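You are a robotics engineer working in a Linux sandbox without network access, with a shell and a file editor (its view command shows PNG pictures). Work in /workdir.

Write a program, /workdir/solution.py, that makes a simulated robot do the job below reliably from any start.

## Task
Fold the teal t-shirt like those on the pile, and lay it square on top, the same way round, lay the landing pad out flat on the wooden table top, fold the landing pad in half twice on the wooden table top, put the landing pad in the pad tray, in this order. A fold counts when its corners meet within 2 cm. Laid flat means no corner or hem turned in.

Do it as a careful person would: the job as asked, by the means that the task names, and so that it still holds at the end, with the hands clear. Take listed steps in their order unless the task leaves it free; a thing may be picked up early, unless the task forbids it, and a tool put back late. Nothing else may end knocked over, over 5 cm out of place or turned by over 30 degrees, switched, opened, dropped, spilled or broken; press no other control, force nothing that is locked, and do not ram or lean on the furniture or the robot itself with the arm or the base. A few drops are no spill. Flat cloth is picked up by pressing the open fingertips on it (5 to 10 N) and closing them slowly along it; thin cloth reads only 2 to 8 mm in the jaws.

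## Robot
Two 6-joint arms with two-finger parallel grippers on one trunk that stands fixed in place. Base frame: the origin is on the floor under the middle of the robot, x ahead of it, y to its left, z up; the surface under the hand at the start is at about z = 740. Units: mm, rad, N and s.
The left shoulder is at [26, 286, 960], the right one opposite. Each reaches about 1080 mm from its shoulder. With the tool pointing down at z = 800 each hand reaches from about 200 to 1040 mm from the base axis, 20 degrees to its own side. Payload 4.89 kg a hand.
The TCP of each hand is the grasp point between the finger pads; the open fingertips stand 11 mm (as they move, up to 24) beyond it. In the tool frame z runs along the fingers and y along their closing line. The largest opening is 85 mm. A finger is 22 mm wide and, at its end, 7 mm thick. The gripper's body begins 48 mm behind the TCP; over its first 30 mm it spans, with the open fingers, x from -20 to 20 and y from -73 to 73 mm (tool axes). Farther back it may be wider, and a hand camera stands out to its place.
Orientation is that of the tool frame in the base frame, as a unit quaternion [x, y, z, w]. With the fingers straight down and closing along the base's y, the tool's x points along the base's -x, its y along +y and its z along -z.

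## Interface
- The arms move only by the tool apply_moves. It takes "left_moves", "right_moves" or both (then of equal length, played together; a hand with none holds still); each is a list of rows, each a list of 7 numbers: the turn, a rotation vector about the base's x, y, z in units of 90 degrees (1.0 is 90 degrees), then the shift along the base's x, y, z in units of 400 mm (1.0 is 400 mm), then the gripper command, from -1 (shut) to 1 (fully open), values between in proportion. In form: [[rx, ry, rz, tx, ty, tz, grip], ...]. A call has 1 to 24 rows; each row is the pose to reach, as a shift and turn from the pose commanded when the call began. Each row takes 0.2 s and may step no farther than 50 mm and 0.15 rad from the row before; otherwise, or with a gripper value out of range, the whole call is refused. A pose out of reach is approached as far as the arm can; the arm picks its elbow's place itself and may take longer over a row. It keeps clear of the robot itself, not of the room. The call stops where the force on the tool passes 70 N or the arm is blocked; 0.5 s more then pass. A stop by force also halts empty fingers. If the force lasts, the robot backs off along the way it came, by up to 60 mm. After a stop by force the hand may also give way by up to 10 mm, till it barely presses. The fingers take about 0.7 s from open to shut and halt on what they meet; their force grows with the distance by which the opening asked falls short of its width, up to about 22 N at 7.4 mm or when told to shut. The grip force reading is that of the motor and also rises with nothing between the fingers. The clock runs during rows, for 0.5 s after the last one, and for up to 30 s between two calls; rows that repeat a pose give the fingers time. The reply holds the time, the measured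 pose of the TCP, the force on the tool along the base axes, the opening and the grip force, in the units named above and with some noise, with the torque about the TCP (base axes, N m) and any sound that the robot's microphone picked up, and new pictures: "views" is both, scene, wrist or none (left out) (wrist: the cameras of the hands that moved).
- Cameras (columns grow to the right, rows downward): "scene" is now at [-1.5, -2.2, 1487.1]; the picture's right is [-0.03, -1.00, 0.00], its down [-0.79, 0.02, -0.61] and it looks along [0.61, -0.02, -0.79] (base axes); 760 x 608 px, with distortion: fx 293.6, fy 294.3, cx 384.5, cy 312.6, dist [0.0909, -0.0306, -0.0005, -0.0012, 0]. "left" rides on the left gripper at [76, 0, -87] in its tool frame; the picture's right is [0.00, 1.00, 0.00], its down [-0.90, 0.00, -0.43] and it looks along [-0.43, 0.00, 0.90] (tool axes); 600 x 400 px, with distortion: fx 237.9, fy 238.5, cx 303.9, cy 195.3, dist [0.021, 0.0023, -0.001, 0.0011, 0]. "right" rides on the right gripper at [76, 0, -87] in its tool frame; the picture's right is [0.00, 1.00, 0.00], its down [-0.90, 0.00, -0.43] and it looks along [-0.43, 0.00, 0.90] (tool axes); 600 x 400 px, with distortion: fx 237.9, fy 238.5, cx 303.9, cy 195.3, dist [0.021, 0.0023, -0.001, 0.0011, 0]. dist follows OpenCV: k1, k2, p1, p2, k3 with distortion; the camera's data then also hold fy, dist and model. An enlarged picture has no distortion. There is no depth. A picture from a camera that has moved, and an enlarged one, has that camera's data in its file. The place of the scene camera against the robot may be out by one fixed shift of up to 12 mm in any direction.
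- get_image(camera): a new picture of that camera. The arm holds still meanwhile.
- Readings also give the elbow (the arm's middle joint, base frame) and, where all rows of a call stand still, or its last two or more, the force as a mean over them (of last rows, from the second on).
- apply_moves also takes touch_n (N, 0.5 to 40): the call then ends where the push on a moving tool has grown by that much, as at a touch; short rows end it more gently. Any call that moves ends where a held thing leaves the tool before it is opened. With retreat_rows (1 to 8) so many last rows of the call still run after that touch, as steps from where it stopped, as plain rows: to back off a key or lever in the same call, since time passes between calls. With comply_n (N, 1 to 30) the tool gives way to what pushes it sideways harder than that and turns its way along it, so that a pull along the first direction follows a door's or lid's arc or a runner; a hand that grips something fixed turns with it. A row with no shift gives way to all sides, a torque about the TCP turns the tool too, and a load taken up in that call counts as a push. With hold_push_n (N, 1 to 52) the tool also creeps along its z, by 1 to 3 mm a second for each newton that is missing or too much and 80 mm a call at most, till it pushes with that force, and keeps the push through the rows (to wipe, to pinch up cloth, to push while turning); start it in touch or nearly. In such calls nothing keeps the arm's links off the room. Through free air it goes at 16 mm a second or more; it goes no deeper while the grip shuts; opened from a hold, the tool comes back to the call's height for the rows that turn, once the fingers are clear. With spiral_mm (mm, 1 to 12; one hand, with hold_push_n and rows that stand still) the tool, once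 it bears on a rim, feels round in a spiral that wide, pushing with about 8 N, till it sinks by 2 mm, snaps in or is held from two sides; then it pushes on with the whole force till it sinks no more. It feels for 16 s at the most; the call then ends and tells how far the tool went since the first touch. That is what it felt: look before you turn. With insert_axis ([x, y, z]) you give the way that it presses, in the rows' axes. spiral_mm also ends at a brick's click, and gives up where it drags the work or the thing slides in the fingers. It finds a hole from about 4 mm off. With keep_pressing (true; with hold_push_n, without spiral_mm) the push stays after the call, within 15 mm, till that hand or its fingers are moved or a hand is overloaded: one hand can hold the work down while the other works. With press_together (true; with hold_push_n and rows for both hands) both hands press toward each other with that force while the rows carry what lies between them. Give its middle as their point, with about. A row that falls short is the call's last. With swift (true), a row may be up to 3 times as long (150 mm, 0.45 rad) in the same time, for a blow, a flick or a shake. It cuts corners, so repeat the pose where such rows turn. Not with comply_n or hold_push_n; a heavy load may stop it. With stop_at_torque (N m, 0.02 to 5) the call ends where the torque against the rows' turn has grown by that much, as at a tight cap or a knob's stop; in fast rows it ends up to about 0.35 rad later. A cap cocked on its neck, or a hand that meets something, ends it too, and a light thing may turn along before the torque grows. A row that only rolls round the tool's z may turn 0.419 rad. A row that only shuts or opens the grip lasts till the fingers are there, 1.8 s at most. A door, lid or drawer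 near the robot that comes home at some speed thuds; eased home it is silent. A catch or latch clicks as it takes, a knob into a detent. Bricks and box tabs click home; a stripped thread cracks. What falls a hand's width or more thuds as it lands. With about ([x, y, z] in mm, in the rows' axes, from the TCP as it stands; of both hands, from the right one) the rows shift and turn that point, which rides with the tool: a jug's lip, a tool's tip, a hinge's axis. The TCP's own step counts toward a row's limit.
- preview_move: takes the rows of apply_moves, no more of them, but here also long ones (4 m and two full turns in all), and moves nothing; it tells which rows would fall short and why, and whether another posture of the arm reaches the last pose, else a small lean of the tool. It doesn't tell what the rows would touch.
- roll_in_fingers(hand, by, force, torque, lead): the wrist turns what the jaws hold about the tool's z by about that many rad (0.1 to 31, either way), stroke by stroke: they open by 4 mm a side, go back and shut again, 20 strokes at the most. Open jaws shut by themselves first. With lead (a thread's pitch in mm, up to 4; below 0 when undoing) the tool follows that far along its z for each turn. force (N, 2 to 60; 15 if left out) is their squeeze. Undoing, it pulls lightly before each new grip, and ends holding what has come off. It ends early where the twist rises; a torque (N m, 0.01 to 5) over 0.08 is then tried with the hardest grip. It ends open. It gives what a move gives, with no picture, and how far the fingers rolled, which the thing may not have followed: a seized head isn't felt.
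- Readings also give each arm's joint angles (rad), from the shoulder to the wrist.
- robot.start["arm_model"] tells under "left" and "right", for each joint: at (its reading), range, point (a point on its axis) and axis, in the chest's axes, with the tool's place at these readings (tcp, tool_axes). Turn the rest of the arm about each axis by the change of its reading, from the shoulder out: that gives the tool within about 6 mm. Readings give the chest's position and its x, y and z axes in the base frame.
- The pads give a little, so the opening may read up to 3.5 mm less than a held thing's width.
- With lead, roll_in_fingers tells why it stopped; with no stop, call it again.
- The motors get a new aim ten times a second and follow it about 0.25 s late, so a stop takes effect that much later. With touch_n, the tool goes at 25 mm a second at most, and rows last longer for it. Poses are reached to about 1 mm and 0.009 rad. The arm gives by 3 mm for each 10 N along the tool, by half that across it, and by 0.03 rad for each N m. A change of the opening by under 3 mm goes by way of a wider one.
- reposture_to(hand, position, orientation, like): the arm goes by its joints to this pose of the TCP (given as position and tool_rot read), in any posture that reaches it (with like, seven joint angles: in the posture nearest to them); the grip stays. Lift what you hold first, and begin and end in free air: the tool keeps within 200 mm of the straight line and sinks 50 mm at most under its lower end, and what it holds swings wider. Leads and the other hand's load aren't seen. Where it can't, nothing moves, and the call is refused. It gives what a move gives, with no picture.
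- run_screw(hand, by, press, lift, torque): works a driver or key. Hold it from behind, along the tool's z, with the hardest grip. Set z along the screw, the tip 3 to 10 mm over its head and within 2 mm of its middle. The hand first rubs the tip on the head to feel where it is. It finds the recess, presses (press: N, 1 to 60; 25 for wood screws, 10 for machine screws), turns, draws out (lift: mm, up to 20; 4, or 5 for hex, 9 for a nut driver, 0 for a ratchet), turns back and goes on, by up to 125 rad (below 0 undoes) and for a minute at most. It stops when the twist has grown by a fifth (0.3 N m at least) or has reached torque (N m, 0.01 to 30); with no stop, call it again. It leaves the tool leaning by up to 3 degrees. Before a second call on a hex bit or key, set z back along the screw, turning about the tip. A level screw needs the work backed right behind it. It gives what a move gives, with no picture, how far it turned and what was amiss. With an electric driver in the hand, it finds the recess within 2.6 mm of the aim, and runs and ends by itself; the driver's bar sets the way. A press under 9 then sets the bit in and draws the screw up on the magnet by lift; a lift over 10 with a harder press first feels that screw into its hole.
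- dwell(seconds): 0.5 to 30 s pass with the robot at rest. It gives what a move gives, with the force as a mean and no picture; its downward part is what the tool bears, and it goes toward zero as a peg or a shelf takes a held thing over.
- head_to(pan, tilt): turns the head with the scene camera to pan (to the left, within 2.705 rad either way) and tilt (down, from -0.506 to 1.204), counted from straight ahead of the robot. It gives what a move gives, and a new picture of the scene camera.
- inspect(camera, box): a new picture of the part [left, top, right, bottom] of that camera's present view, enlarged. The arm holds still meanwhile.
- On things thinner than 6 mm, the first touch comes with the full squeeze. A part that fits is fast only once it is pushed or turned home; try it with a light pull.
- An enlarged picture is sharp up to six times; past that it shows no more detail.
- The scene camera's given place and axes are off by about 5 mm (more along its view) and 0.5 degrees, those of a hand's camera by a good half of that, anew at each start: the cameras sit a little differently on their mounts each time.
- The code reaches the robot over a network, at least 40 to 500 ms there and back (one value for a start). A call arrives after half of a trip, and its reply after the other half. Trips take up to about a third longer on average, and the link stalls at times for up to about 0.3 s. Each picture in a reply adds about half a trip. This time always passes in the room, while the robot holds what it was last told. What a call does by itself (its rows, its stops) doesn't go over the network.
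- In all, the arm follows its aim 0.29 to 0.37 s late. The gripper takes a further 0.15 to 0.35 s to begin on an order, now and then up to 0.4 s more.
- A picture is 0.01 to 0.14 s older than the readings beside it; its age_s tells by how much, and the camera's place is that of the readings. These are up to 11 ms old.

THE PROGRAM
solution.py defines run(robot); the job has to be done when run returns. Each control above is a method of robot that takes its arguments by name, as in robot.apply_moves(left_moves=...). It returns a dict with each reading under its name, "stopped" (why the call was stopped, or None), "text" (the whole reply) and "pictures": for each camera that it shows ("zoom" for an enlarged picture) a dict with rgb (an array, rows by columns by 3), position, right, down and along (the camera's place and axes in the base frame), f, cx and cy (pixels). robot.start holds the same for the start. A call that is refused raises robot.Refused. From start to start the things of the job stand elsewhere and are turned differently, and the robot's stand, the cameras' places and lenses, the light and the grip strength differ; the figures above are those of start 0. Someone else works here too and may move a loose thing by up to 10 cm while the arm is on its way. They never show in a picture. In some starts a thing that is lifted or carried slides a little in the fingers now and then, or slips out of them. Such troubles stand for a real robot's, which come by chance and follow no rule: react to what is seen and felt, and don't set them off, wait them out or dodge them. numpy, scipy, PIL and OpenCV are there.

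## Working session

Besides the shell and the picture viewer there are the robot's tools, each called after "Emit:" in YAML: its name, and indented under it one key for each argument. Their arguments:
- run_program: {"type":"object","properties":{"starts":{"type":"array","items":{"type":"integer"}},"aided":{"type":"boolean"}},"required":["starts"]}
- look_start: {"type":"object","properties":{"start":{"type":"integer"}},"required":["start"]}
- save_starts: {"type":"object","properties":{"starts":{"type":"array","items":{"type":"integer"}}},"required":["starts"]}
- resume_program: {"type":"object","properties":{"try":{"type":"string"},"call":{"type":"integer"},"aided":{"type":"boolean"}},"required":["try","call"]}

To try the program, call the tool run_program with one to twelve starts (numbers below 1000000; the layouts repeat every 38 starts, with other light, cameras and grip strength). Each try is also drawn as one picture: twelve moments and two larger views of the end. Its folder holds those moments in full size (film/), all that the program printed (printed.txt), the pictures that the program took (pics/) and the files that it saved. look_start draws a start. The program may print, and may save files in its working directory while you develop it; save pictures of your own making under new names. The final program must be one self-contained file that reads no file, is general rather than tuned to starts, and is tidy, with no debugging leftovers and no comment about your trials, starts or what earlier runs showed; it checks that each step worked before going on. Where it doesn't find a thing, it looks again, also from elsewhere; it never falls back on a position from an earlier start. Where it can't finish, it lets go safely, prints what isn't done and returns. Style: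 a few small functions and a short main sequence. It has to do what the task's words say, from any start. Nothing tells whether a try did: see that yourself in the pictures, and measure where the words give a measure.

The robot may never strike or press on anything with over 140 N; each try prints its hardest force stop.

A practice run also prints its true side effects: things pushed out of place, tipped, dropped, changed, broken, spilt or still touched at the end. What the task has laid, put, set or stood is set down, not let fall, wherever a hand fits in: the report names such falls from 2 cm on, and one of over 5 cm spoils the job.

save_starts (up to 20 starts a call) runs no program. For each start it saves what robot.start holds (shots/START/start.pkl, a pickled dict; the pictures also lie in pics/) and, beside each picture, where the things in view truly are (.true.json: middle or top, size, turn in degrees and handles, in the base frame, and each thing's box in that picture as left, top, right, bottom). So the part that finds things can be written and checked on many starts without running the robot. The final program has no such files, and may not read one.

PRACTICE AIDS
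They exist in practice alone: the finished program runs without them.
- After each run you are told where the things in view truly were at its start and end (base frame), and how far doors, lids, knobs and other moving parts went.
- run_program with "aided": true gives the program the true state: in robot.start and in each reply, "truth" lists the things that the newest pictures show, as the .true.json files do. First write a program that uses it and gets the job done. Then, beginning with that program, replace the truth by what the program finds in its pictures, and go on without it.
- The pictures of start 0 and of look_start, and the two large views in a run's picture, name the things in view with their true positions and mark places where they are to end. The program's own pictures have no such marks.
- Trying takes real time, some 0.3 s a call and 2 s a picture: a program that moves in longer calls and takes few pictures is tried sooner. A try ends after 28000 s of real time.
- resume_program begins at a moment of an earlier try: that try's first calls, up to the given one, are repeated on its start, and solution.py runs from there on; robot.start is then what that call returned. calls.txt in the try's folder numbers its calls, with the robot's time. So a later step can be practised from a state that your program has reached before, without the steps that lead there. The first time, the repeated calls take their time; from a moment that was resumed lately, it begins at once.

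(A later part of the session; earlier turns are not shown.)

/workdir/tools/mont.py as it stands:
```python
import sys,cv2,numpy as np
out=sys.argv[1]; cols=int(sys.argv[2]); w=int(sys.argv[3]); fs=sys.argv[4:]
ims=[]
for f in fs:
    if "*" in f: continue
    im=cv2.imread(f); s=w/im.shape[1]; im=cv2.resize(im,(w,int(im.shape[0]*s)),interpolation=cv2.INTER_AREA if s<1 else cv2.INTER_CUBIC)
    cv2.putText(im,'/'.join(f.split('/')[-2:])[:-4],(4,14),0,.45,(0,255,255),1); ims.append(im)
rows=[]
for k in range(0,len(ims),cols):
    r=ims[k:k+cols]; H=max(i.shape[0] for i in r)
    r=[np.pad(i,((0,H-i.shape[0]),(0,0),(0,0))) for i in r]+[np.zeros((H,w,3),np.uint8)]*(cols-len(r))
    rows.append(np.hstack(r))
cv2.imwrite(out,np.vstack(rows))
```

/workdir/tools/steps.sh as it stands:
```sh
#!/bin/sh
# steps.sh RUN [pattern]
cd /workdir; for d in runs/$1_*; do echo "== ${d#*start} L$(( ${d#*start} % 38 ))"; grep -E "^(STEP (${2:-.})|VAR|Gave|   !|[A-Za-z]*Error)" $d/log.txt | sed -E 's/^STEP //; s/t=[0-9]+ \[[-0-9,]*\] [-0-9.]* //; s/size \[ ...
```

```bash
cd /workdir; tools/steps.sh 053 'lay_flat.*FAIL|fold_|corner_stack|put_in' | cut -c1-150; python3 tools/mont.py my/m.png 6 300 runs/053_*/*{fold_again,put_in_tray}.png
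```

```text
== 102 L26
VAR drift 2 (0, 6)
fold_once size [380,190] pairs [20,3] [4,0] max 20 top 26 open 0.53
fold_again size [197,195] up [[-9,3],[-6,-2],[-25,-5]] max 26 top 38 open 0.27
 cs seen [2,-3] [] true [[-20,15],[-16,6],[-14,12],[2,1]] z [1,1,2,1] max 26
put_in_tray size [271,291] up [[-12,9],[-3,9],[-11,-2]] max 15 top 44 open 0.27
 cs seen [-4,-7] [] true [[-12,0],[-10,-15],[-16,-8],[-3,-6]] z [5,6,8,10] max 15
== 76 L0
VAR drift 0 (0, 0)
fold_once size [380,190] pairs [15,4] [8,-2] max 16 top 25 open 0.53
fold_again size [199,195] up [[-11,4],[-8,-3],[-28,-4]] max 29 top 37 open 0.28
 cs seen [4,3] [] true [[-20,18],[-15,8],[-13,14],[3,1]] z [1,1,1,1] max 29
put_in_tray size [287,266] up [[-14,9],[-1,6],[-15,7]] max 17 top 43 open 0.26
 cs seen [1,-7] [] true [[-3,5],[0,-11],[-7,0],[2,-11]] z [5,7,8,10] max 17
== 77 L1
VAR drift 0 (0, 6)
fold_once size [380,190] pairs [21,6] [13,1] max 22 top 28 open 0.53
fold_again size [193,199] up [[-17,1],[4,-6],[-24,-5]] max 27 top 34 open 0.27
 cs seen [-2,-6] [] true [[-20,11],[-8,-2],[-18,18],[1,-2]] z [1,1,7,7] max 27
put_in_tray size [268,279] up [[-19,5],[12,-8],[-10,-5]] max 33 top 34 open 0.28
 cs seen [-5,-6] [[-3,-18]] true [[-11,-1],[-1,-17],[-13,14],[0,-4]] z [5,5,9,13] max 33
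== 78 L2
VAR drift 1 (0, 6)
fold_once size [380,190] pairs [14,4] [4,0] max 14 top 24 open 0.53
fold_again size [194,197] up [[-10,4],[5,-2],[-13,-2]] max 17 top 36 open 0.27
 cs seen [-1,-2] [] true [[-10,7],[-6,-3],[-12,11],[0,-1]] z [1,3,4,4] max 17
put_in_tray size [282,264] up [[-13,8],[6,-1],[9,-9]] max 28 top 36 open 0.28
 cs seen [-7,19] [[-2,-10],[-5,7]] true [[-3,5],[0,-10],[-7,10],[-3,17]] z [5,6,8,11] max 28
== 79 L3
VAR drift 2 (0, 0)
fold_once size [380,190] pairs [13,6] [7,4] max 14 top 25 open 0.53
fold_again size [196,195] up [[-12,-1],[-3,-4],[-21,-3]] max 22 top 49 open 0.27
 cs seen [0,-5] [] true [[-17,12],[-7,4],[-12,13],[0,-1]] z [1,2,4,7] max 22
put_in_tray size [267,284] up [[-16,5],[-2,4],[-11,-3]] max 17 top 46 open 0.27
 cs seen [-3,-8] [[-5,-19]] true [[-12,0],[-5,-15],[-14,-4],[-2,-6]] z [5,5,8,12] max 17
== 83 L7
VAR drift 1 (0, 0)
fold_once size [380,190] pairs [15,2] [8,10] max 15 top 25 open 0.53
fold_again size [193,200] up [[-10,-9],[8,-13],[-18,-12]] max 26 top 40 open 0.27
 cs seen [4,-1] [] true [[-19,4],[-6,3],[-16,18],[2,-1]] z [1,2,4,3] max 26
put_in_tray size [267,284] up [[-13,-5],[6,-8],[-11,-9]] max 19 top 38 open 0.26
 cs seen [-2,-2] [] true [[-14,0],[-2,-5],[-13,10],[0,-1]] z [5,7,8,11] max 19
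== 84 L8
VAR drift 2 (0, 6)
fold_once size [380,190] pairs [16,3] [9,12] max 16 top 25 open 0.54
fold_again size [193,203] up [[-11,-10],[10,-18],[-7,-19]] max 23 top 34 open 0.27
 cs seen [3,-3] [] true [[-16,-9],[-1,-9],[-10,11],[2,-1]] z [1,2,3,4] max 23
put_in_tray size [276,278] up [[-15,-9],[14,-16],[9,-24]] max 29 top 37 open 0.28
 cs seen [-5,27] [[3,0]] true [[-15,6],[2,2],[-14,27],[-4,30]] z [5,5,8,9] max 29
== 85 L9
VAR drift 0 (0, 0)
fold_once size [380,190] pairs [18,4] [11,-2] max 19 top 26 open 0.53
fold_again size [199,193] up [[-14,4],[-10,1],[-29,-2]] max 29 top 32 open 0.28
 cs seen [4,0] [] true [[-20,22],[-12,9],[-13,14],[2,3]] z [1,1,2,1] max 29
put_in_tray size [271,288] up [[-16,8],[0,9],[-13,1]] max 18 top 44 open 0.27
 cs seen [-1,-4] [[-4,-14]] true [[-8,6],[-2,-12],[-14,-1],[1,-4]] z [5,6,8,10] max 18
== 86 L10
VAR drift 1 (0, 6)
fold_once size [380,190] pairs [11,3] [13,12] max 18 top 26 open 0.53
fold_again size [197,204] up [[-16,-3],[18,-12],[-6,-11]] max 36 top 42 open 0.27
 cs seen [6,1] [[6,-10]] true [[-11,-2],[3,-12],[-15,19],[1,1]] z [1,1,4,4] max 36
put_in_tray size [268,284] up [[-17,4],[10,-12],[5,-28]] max 39 top 57 open 0.27
 cs seen [2,-2] [[-2,-38]] true [[-15,-27],[-6,-42],[-14,-12],[1,-4]] z [5,5,8,10] max 39
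== 88 L12
VAR drift 2 (0, 0)
lay_flat size [382,381] sides [377,362,338,382] diag [530,500] turn 0.3 top 20 open 1.00 FAIL the pad does not lie flat
lay_flat size [356,382] sides [347,374,350,323] diag [514,469] turn -0.4 top 25 open 0.92 FAIL the pad does not lie flat
lay_flat size [344,378] sides [333,369,338,315] diag [495,462] turn -0.2 top 19 open 0.89 FAIL the pad does not lie flat
lay_flat size [380,372] sides [355,274,339,366] diag [477,463] turn 0.1 top 22 open 0.96 FAIL the pad does not lie flat
Gave up the pad does not lie flat
== 90 L14
VAR drift 0 (0, 6)
fold_once size [380,190] pairs [16,3] [10,-5] max 17 top 26 open 0.53
fold_again size [195,193] up [[-17,10],[12,3],[-17,4]] max 31 top 41 open 0.27
 cs seen [-4,-2] [[-12,16]] true [[-9,13],[-4,-6],[-20,20],[0,-2]] z [1,1,5,7] max 31
put_in_tray size [272,279] up [[-18,10],[16,-1],[-8,1]] max 36 top 36 open 0.27
 cs seen [-5,-2] [[-2,-14]] true [[-5,3],[1,-16],[-16,15],[0,-3]] z [5,5,8,13] max 36
== 98 L22
VAR drift 1 (0, 0)
fold_once size [380,190] pairs [16,3] [6,2] max 16 top 26 open 0.53
fold_again size [197,199] up [[-12,4],[-7,-1],[-24,-4]] max 24 top 34 open 0.28
 cs seen [2,1] [] true [[-18,15],[-12,3],[-12,10],[2,0]] z [1,1,2,3] max 24
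put_in_tray size [292,267] up [[-15,4],[-13,0],[-5,-11]] max 19 top 36 open 0.28
 cs seen [2,-3] [] true [[-8,-9],[0,-23],[1,-19],[3,-5]] z [5,6,7,10] max 19
```

View /workdir/my/m.png

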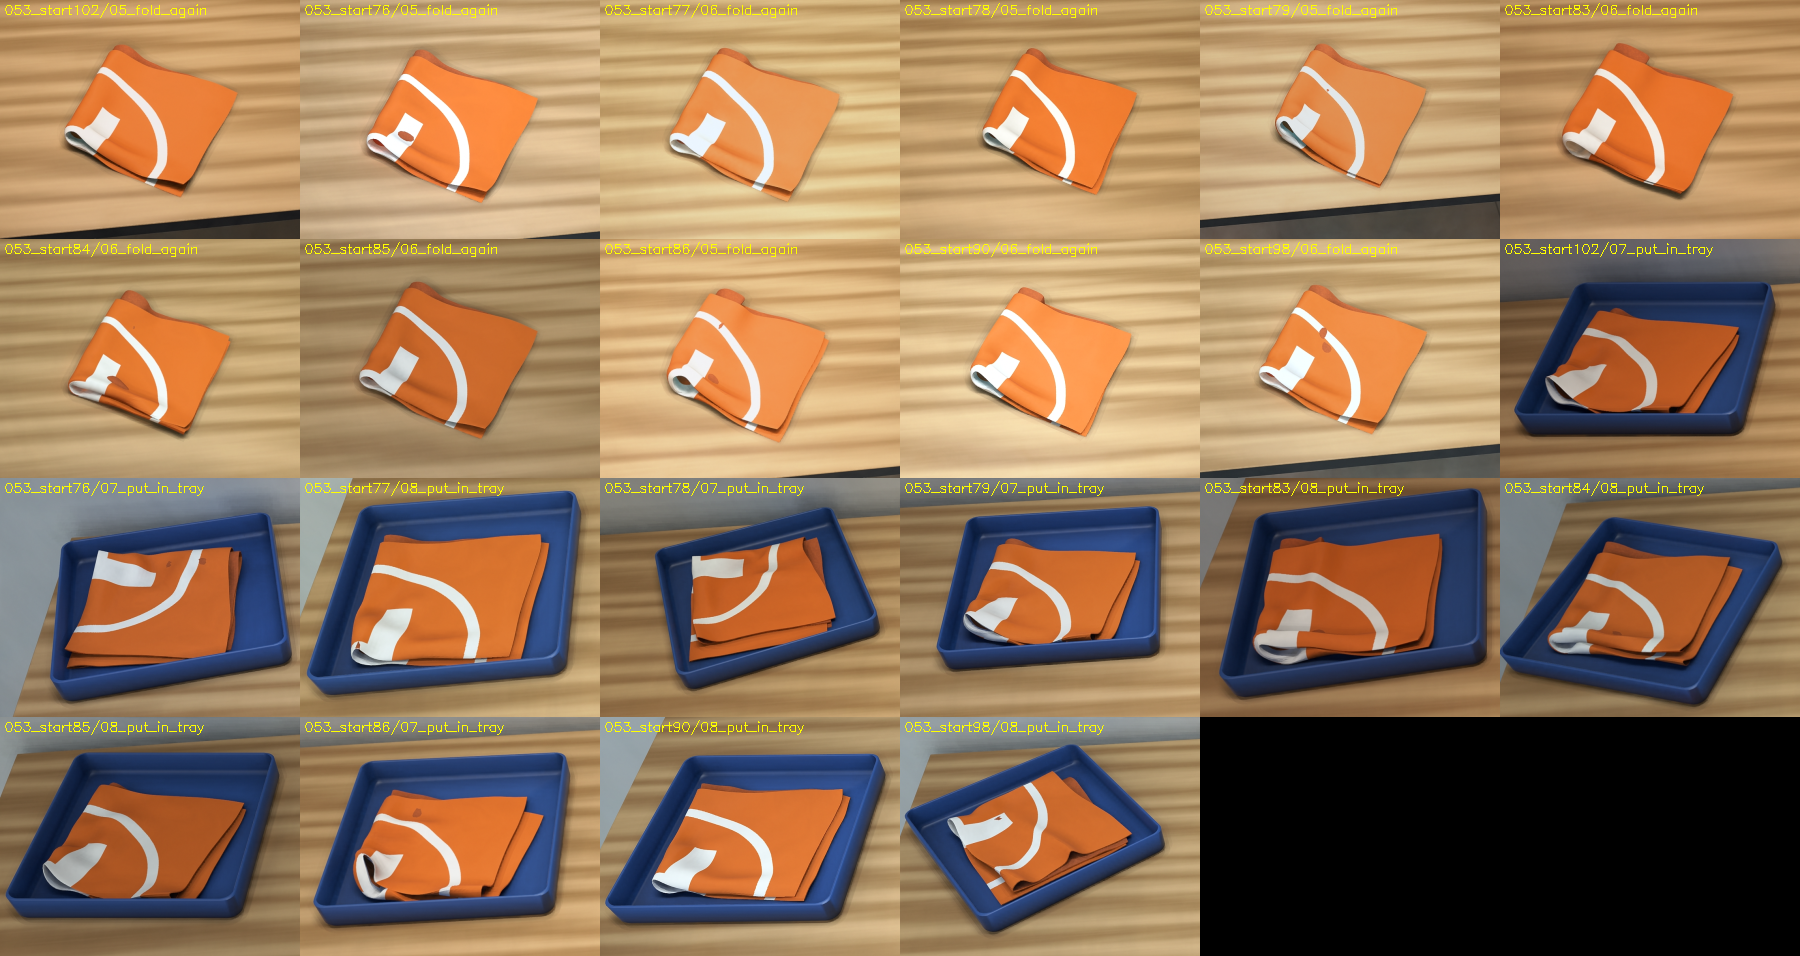

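```bash
cd /workdir; ls; wc src/*
```

```text
__pycache__
dev
my
old
pics
runs
shots
solution.py
src
start0
tools
  109   477  3679 src/00_head.py
  175  1099  7865 src/10_arms.py
  157   927  7976 src/20_eye.py
  142  1070  7895 src/30_cloth.py
   71   361  3333 src/40_shirt.py
  122   819  6290 src/50_flat.py
   87   562  4483 src/60_fold.py
   32   149  1329 src/70_job.py
  895  5464 42850 total
```

```bash
cd /workdir; cat src/00_head* src/10_arms* src/20_eye*
```

```text
"""Folds the t-shirt onto the pile; lays the landing pad out, folds it twice and puts it in its tray.

Every fold is made alike: two hands pinch the cloth on the fold line, lift it till it hangs, and lay it down again.
"""
import itertools

import cv2
import numpy as np
from scipy import ndimage
from scipy.optimize import least_squares
from scipy.spatial.transform import Rotation as Rot

HANDS = ("left", "right")
SIDE = {"left": 1, "right": -1}
SHOULDER = {hand: np.array([60.0, 420.0 * side, 960.0]) for hand, side in SIDE.items()}
UP = np.array([0.0, 0.0, 1.0])
QUARTER = np.pi / 2
TABLE = 740.0               # height of the table top
TIP = 24.0                  # shut fingertips beyond the TCP
REACH = 803.0               # usable stretch from shoulder to wrist
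PAD_SIDE = 380.0
BARE_CORNER = 108.0         # from a corner of the pad to its print
PILE_TOP = 42.0
TRAY_RIM = 35.0
TRAY_FLOOR = 4.0
MEET = 20.0                 # corners this close count as meeting


class Failed(Exception):
    """A step did not work out."""


def require(condition, otherwise):
    if not condition:
        raise Failed(otherwise)


# ---------------------------------------------------------------- geometry

def unit(angle):
    return np.array([np.cos(angle), np.sin(angle)])


def heading(v):
    return float(np.arctan2(v[1], v[0]))


def wrap(angle, period=2 * np.pi):
    return (angle + period / 2) % period - period / 2


def area(outline):
    return cv2.contourArea(np.float32(outline))


def hull(outline):
    return cv2.convexHull(np.float32(outline))[:, 0]


def depth(outline, point):
    """How far the point lies inside the outline."""
    return cv2.pointPolygonTest(np.float32(outline), (float(point[0]), float(point[1])), True)


def evenly(outline, step=3.0):
    ring = np.vstack([outline, outline[:1]])
    way = np.r_[0, np.cumsum(np.linalg.norm(np.diff(ring, axis=0), axis=1))]
    return np.stack([np.interp(np.arange(0, way[-1] + 1e-6, step), way, axis) for axis in ring.T], 1)


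class Frame:
    """A rectangle on the table: u runs along its angle, v to the left of that."""

    def __init__(self, centre, angle, size=(0, 0)):
        self.centre, self.angle, self.size = np.array(centre, float), angle, np.array(size, float)
        self.axes = np.array([unit(angle), unit(angle + QUARTER)])

    @classmethod
    def fitted(cls, outline, near):
        """The rectangle that follows an outline's sides, with u the direction closest to `near`."""
        chords = (outline - np.roll(outline, 12, 0)) @ [1, 1j]
        axes = cls((0, 0), near + wrap(np.angle((chords ** 4).sum()) / 4 - near, QUARTER))
        low, high = np.percentile(axes.local(outline), [5, 95], axis=0)
        return cls(axes.at(*(low + high) / 2), axes.angle, high - low)

    def at(self, u, v=0.0):
        return self.centre + (u, v) @ self.axes

    def local(self, points):
        return (points - self.centre) @ self.axes.T

    def turned(self, quarters):
        return Frame(self.centre, self.angle + quarters * QUARTER, np.roll(self.size, quarters))

    def lengthwise(self):
        """The same rectangle with u along its long side, away from the robot."""
        return self.turned(-1 if self.angle > 0 else 1) if self.size[1] > 1.4 * self.size[0] else self

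    def edges(self, outline, u):
        """The v of the outline's left and right edge at u."""
        local = self.local(outline)
        off = np.abs(local[:, 0] - u)
        across = local[off < off.min() + 5, 1]
        return np.array([across.max(), across.min()])

    def rim(self):
        return evenly(self.centre + np.array([(1, 1), (-1, 1), (-1, -1), (1, -1)]) * self.size / 2 @ self.axes, 24)


# ---------------------------------------------------------------- arms

def pose(xy, height, yaw=0.0, lean=(0, 0), opening=0.0):
    """Fingertips at xy and height over the table; the wrist leans toward `lean` (rad)."""
    return np.array([xy[0], xy[1], height, yaw, lean[0], lean[1], opening], float)


def moved(p, by=(0, 0, 0), opening=None):
    return np.r_[p[:3] + by, p[3:6], p[6] if opening is None else opening]


def shortfall(opening):
    """How far open fingertips stay short of shut ones."""
    return 13 * (opening / 85) ** 2.3


def rotation(p):
    return Rot.from_rotvec([-p[5], p[4], 0]) * Rot.from_quat([-np.sin(p[3] / 2), np.cos(p[3] / 2), 0, 0])


def tcp(p):
    return p[:3] + TABLE * UP - rotation(p).apply(TIP * UP)


def arm_shape(hand, p):
    """The arm's stretch, its pan angle and balls (x, y, z, radius) that cover its links."""
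    tx, ty, tz = rotation(p).as_matrix().T
    base = SHOULDER[hand]
    tip = p[:3] + TABLE * UP
    wrist = tip - 266 * tz
    span = max(np.hypot(*(wrist - base)[:2]), 135)
    pan = heading(wrist - base) + SIDE[hand] * np.arcsin(134 / span)
    out, left = np.r_[unit(pan), 0], np.r_[unit(pan + np.pi / 2), 0]
    inward = -SIDE[hand] * left
    link = np.cross(tz, left)
    link /= np.linalg.norm(link)
    knuckle = wrist - 100 * link
    far, high = (knuckle - base) @ out, (knuckle - base)[2]
    stretch = np.hypot(far, high)
    rise = np.arctan2(high, far) + np.arccos(np.clip((stretch ** 2 + 425 ** 2 - 392 ** 2) / (850 * stretch), -1, 1))
    elbow = base + 425 * (np.cos(rise) * out + np.sin(rise) * UP)
    rods = [(base - 120 * UP, base, 70, 3), (base, base + 150 * inward, 90, 3),
            (base + 138 * inward, elbow + 138 * inward, 64, 9), (elbow, elbow + 150 * inward, 98, 3),
            (elbow, knuckle - 127 * inward, 44, 9), (knuckle - 145 * inward, knuckle, 44, 4),
            (knuckle - 20 * link, wrist, 44, 4), (wrist - 20 * tz, tip - 110 * tz, 44, 5),
            (tip - 90 * tz - 42 * ty, tip - 90 * tz + 42 * ty, 26, 3),
            (tip - 115 * tz + 50 * tx, tip - 115 * tz + 80 * tx, 25, 2), (tip - 50 * tz, tip - 12 * tz, 18, 2)]
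    balls = [np.c_[np.linspace(a, b, n), np.full(n, r)] for a, b, r, n in rods]
    return stretch, pan, np.vstack(balls)


def reaching(hand, p):
    """The pose, leaned toward the shoulder as far as it takes to reach it."""
    home = SHOULDER[hand][:2] - p[:2]
    p = p.copy()
    for _ in range(40):
        if arm_shape(hand, p)[0] <= REACH:
            break
        p[4:6] += 0.03 * home / np.linalg.norm(home)
    return p


def arm_gap(step):
    a, b = (arm_shape(h, step[h])[2] for h in HANDS)
    return (np.linalg.norm(a[:, None, :3] - b[None, :, :3], axis=2) - a[:, None, 3] - b[None, :, 3]).min()


def eased(step, gap=15):
    """The step, with the wrists leaned so that the arms reach it and keep apart."""
    for lean in np.arange(0, 0.5, 0.04):
        poses = {h: reaching(h, p + pose((0, 0), 0, 0, (0, SIDE[h] * lean))) for h, p in step.items()}
        if len(poses) < 2 or arm_gap(poses) > gap:
            break
    return poses


def straight(start, end, pace):
    """The rows from one step to another."""
    change = {h: end[h] - start[h] for h in start}
    n = int(max(max(np.linalg.norm(d[:3]) / pace, np.linalg.norm(d[3:6]) / 0.11) for d in change.values())) + 1
    return [{h: start[h] + change[h] * (i + 1) / n for h in start} for i in range(n)]


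def feasible(step, spare=70):
    """Whether the two arms can take these poses with little leaning."""
    for hand, p in step.items():
        stretch, pan, balls = arm_shape(hand, p)
        cramped = np.linalg.norm(p[:2] - SHOULDER[hand][:2]) < 308 or (balls[3:-7] @ (0, 0, 1, -1)).min() < TABLE + 30
        if cramped or stretch > REACH + spare + 0.2 * p[2] or abs(p[3] - pan) > 3:
            return False
    return arm_gap({h: reaching(h, p) for h, p in step.items()}) > 15


def parked(hand, aside=0):
    return pose((560 - aside, 580 + aside if hand == "left" else -680 - aside / 2), 300)


class Arms:
    """Moves the hands through poses, each step given as {hand: pose}."""

    def __init__(self, robot):
        self.robot, self.state, self.laden = robot, robot.start, {}
        self.grip = {h: self.opening(h) if self.opening(h) > 18 else 0.0 for h in HANDS}

    def opening(self, hand):
        return self.state[hand + "_opening"]

    def at(self, hand):
        rot = Rot.from_quat(self.state[hand + "_tool_rot"])
        back = -rot.apply(UP)
        lean = back[:2] / np.sinc(np.arccos(min(back[2], 1.0)) / np.pi)
        ahead = (Rot.from_rotvec([lean[1], -lean[0], 0]) * rot).apply([-1, 0, 0])
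        tip = np.array(self.state[hand + "_position"]) - TIP * back
        pan = -SIDE[hand] * self.state[hand + "_joint angles"][0]
        return pose(tip, tip[2] - TABLE, pan + wrap(heading(ahead) - pan), lean, self.grip[hand])

    def play(self, rows, **options):
        moves = {}
        for h in rows[0]:
            now = self.at(h)
            moves[h + "_moves"] = [np.r_[(rotation(r[h]) * rotation(now).inv()).as_rotvec() / (np.pi / 2),
                                         (tcp(r[h]) - tcp(now)) / 400,
                                         np.clip(r[h][6] / 42.5 - 1, -1, 1)].tolist() for r in rows]
        self.state = self.robot.apply_moves(**moves, **options)
        self.grip.update({h: p[6] for h, p in rows[-1].items()})

    def go(self, *steps, pace=42):
        """Runs through the steps at `pace` mm a row, and goes on if cloth slips from a hand."""
        rows = [{h: self.at(h) for h in steps[0]}]
        for step in steps:
            way = straight(rows[-1], eased(step), pace)
            if len(step) == 2 and min(map(arm_gap, way)) < 10:
                way = straight(rows[-1], eased(min(way, key=arm_gap), 30), pace)
                way += straight(way[-1], eased(step), pace)
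            rows += way
        del rows[0]
        while rows:
            self.play(rows[:24])
            misses = [max(np.linalg.norm((self.at(h) - p)[:6] * np.repeat([1, 150], 3)) for h, p in row.items())
                      for row in rows[:24]]
            if "left the tool" in (self.state["stopped"] or ""):
                return self.go(*rows[np.argmin(misses):], pace=pace + 1)
            require(not self.state["stopped"] and misses[-1] < 16, "an arm was held up")
            rows = rows[24:]

    def park(self, aside=0):
        """Takes the hands out of the head camera's view."""
        self.put_down()
        risen = {h: pose(p, max(p[2], 150), p[3]) for h, p in zip(HANDS, map(self.at, HANDS))}
        if any(np.linalg.norm((risen[h] - parked(h, aside))[:3]) > 10 for h in HANDS):
            self.go(risen, {h: parked(h, aside) for h in HANDS})

    def holding(self, hands):
        return all(self.opening(h) > 0.8 for h in hands)

    def tension(self):
        """The pull of what is stretched between the hands."""
        pull = np.subtract(self.state["right_wrist_force"], self.state["left_wrist_force"])
        return pull[:2] @ unit(heading(self.at("left") - self.at("right"))) / 2

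    def let_go(self, opening, hands=HANDS):
        opened = {h: moved(self.at(h), opening=opening) for h in self.laden if h in hands}
        self.laden = {h: self.at(h) for h in self.laden if h not in hands}
        self.play([opened])
        self.go({h: moved(p, -rotation(p).apply(40 * UP)) for h, p in opened.items()}, pace=15)

    def put_down(self):
        """Takes whatever the hands hold back to where it lay, lowers it till they touch, and lets go."""
        if self.laden:
            self.go({h: np.r_[p[:2], self.at(h)[2], p[3:6], 0] for h, p in self.laden.items()})
            now = {h: self.at(h) for h in self.laden}
            self.play(straight(now, {h: moved(p, min(15 - p[2], 0) * UP) for h, p in now.items()}, 20), touch_n=4)
            self.let_go(50)


# ---------------------------------------------------------------- pictures

# log(red / green) and log(blue / green), counted from those of the wood
TINTS = {"wood": (0, 0), "face": (0.43, -0.49), "back": (0.43, -0.17), "grey": (-0.22, 0.35),
         "teal": (-0.8, 0.42), "blue": (-0.69, 0.9), "joint": (-0.58, 0.57)}
COLOURS = {"t-shirt": ["teal"], "pad": ["face", "back"], "tray": ["blue"]}


def project(cam, points):
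    seen = (np.asarray(points, float) - cam["position"]) @ np.c_[cam["right"], cam["down"], cam["along"]]
    flat = seen[..., :2] / np.maximum(seen[..., 2:], 1)
    k1, k2 = cam.get("dist", (0, 0))[:2]
    r2 = np.minimum((flat ** 2).sum(-1, keepdims=True), 2)
    return flat * (1 + k1 * r2 + k2 * r2 ** 2) * cam["f"] + (cam["cx"], cam["cy"])


def raised(xy, height):
    xy = np.atleast_2d(xy)
    return np.c_[xy, np.full(len(xy), TABLE + height)]


def corrected(cam, error):
    turn = Rot.from_rotvec(error[3:])
    return {**cam, "position": cam["position"] + error[:3], **{k: turn.apply(cam[k]) for k in ("right", "down", "along")}}


def morph(mask, how, size):
    return cv2.morphologyEx(np.uint8(mask), how, cv2.getStructuringElement(cv2.MORPH_ELLIPSE, (size | 1, size | 1)))


class View:
    """An undistorted picture with its pixels sorted by colour."""

    def __init__(self, cam):
        self.cam = cam
        self.logs = np.log(cv2.GaussianBlur(np.float32(cam["rgb"]), (0, 0), 1) + 4)
        tint = self.logs[..., ::2] - self.logs[..., 1:2]
        wood = np.abs(tint - (0.24, -0.39)).max(-1) < 0.16
        tint -= np.median(tint[wood], 0) if wood.any() else (0.24, -0.39)
        self.light = self.logs[..., 1] - np.median(self.logs[wood | ~wood.any(), 1])
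        self.kind = np.argmin([np.linalg.norm(tint - t, axis=-1) for t in TINTS.values()], 0)
        self.kind[self.mask("wood") & (self.light < -0.9)] = list(TINTS).index("grey")

    def mask(self, *tints):
        return np.isin(self.kind, [list(TINTS).index(t) for t in tints])

    def shows(self, tints, places, height=0):
        """Which of these places on the table show one of the tints."""
        pixels = project(self.cam, raised(places, height))
        return ndimage.map_coordinates(np.uint8(self.mask(*tints)), pixels.T[::-1], order=0) > 0

    def on_plane(self, pixels, height):
        c = self.cam
        flat = (np.atleast_2d(pixels) - (c["cx"], c["cy"])) / c["f"]
        rays = flat @ [c["right"], c["down"]] + c["along"]
        return c["position"][:2] + rays[:, :2] * (TABLE + height - c["position"][2]) / np.minimum(rays[:, 2:], -0.05)

    def traced(self, mask, height, least):
        """The outlines in mm of a mask's patches of at least that area, the largest first."""
        found = sorted(cv2.findContours(mask, cv2.RETR_EXTERNAL, cv2.CHAIN_APPROX_NONE)[0], key=cv2.contourArea)
        outlines = [self.on_plane(c[:, 0], height) for c in found[::-1]]
        return [evenly(o) for o in outlines if area(o) > least and np.linalg.norm(o.mean(0)) < 1400]

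    def outlines(self, tints, height, least=12000):
        """The outlines of the patches of these tints with their white print."""
        mask = morph(self.mask(*tints), cv2.MORPH_OPEN, 3)
        white = self.mask("grey") & (self.light > 0) & morph(mask, cv2.MORPH_DILATE, int(self.cam["f"] / 22))
        if "face" in tints:
            mask = morph(mask | morph(white, cv2.MORPH_OPEN, 3), cv2.MORPH_CLOSE, 7)
        return self.traced(mask, height, least)

    def layers(self, height):
        """The outlines of the stretches of the pad's face that no edge crosses."""
        light = self.logs[..., :2].mean(-1)
        edges = ndimage.gaussian_gradient_magnitude(light - ndimage.gaussian_filter(light, 4), 1) > 6 / self.cam["f"]
        return self.traced(morph(self.mask("face") & ~edges, cv2.MORPH_OPEN, 7), height, 300)


class Eye:
    """Finds things on the table in enlarged pictures."""

    def __init__(self, robot, arms):
        self.robot, self.arms, self.error, self.pan = robot, arms, np.zeros(6), None

    def turn(self, pan):
        if pan != self.pan:
            self.pan, self.scene = pan, self.robot.head_to(pan=pan - 0.1, tilt=0.92)["pictures"]["scene"]

    def look(self, places=None, height=0):
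        size = np.array(self.scene["rgb"].shape[1::-1])
        box = np.r_[0, 0, size]
        if places is not None:
            pixels = project(self.scene, raised(places, height))
            low = np.clip(pixels.min(0) - 25, 0, size - 60)
            box = np.r_[low, np.clip(pixels.max(0) + 25, low + 60, size)]
        zoom = self.robot.inspect(camera="scene", box=box.astype(int).tolist())["pictures"]["zoom"]
        return View(corrected(zoom, self.error))

    def from_hand(self, hand, box=(0, 0, 600, 400)):
        return View(self.robot.inspect(camera=hand, box=list(box))["pictures"]["zoom"])

    def find(self, thing, height, near=None):
        """The outline of a thing: the patch of its colour that is nearest to a place, or else the largest."""
        for aside, pan in ((0, 0), (200, 0), (200, 0.45), (200, -0.45)):
            self.arms.park(aside)
            self.turn(pan)
            patches = self.look().outlines(COLOURS[thing], height)
            patches = [o for o in patches if near is None or depth(o, near) > -90]
            if not patches:
                continue
            rough = patches[0] if near is None else max(patches, key=lambda o: depth(o, near))
            self.view = self.look(rough, height)
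            patches = [o for o in self.view.outlines(COLOURS[thing], height) if depth(hull(o), rough.mean(0)) > 0]
            if patches:
                return patches[0]
        raise Failed(f"the {thing} is nowhere to be seen")

    def confirm(self, outline, height):
        """Makes sure that no bare table shows where a thing was seen."""
        inward = outline.mean(0) - outline
        inside = outline + 10 * inward / np.linalg.norm(inward, axis=1, keepdims=True)
        inside = [p for p in inside if depth(outline, p) > 5]
        require(self.look(outline, height).shows(["wood"], inside, height).mean() < 0.11, "something has been moved")

    def fingertip(self, p):
        """The camera, the end of the dark fingers at pose p, and the pixel where it shows."""
        view = self.look(Frame(p[:2], 0, (120, 120)).rim(), p[2])
        end = p[:3] + TABLE * UP + rotation(p).apply([11, 0, -7])
        at, back = project(view.cam, [end, end - rotation(p).apply(UP)])
        steps = np.array([at - back, (at - back)[::-1] * (-1, 1)])
        light = view.logs.max(-1)
        pixels = np.stack(np.indices(light.shape)[::-1], -1)
        ahead, aside = np.moveaxis((pixels - at) @ np.linalg.inv(steps), -1, 0)
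        near = (np.abs(aside) < 45) & (np.abs(ahead + 10) < 45)
        dark = (light < np.percentile(light[near], 3) + 0.4) & ~view.mask("teal", "blue")
        dark = near & (morph(dark, cv2.MORPH_OPEN, 7) > 0)
        if not dark.any():
            return None
        last = np.percentile(ahead[dark], 99.5)
        middle = np.percentile(aside[dark & (ahead > last - 10)], [3, 97]).mean()
        return view.cam, end, at + (last, middle) @ steps

    def calibrate(self):
        """Finds how the head camera sits on its mount, from where it sees the fingertips."""
        self.turn(0)
        sights = []
        for spots in (((720, 200), (720, -400)), ((470, 130), (520, -330)), ((480, -80), (740, -240))):
            self.arms.go({h: pose(xy, 90, heading(xy), 0.45 * unit(heading(xy))) for h, xy in zip(HANDS, spots)})
            sights += filter(None, (self.fingertip(self.arms.at(h)) for h in HANDS))
        scale = np.repeat([8, 0.008], 3)

        def misfit(e):
            return np.concatenate([e] + [(project(corrected(c, e * scale), p) - seen) * 1000 / c["f"] for c, p, seen in sights])
        rough = least_squares(misfit, np.zeros(6), loss="soft_l1").x
        self.error += least_squares(misfit, rough, loss="cauchy", f_scale=2).x * scale
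```

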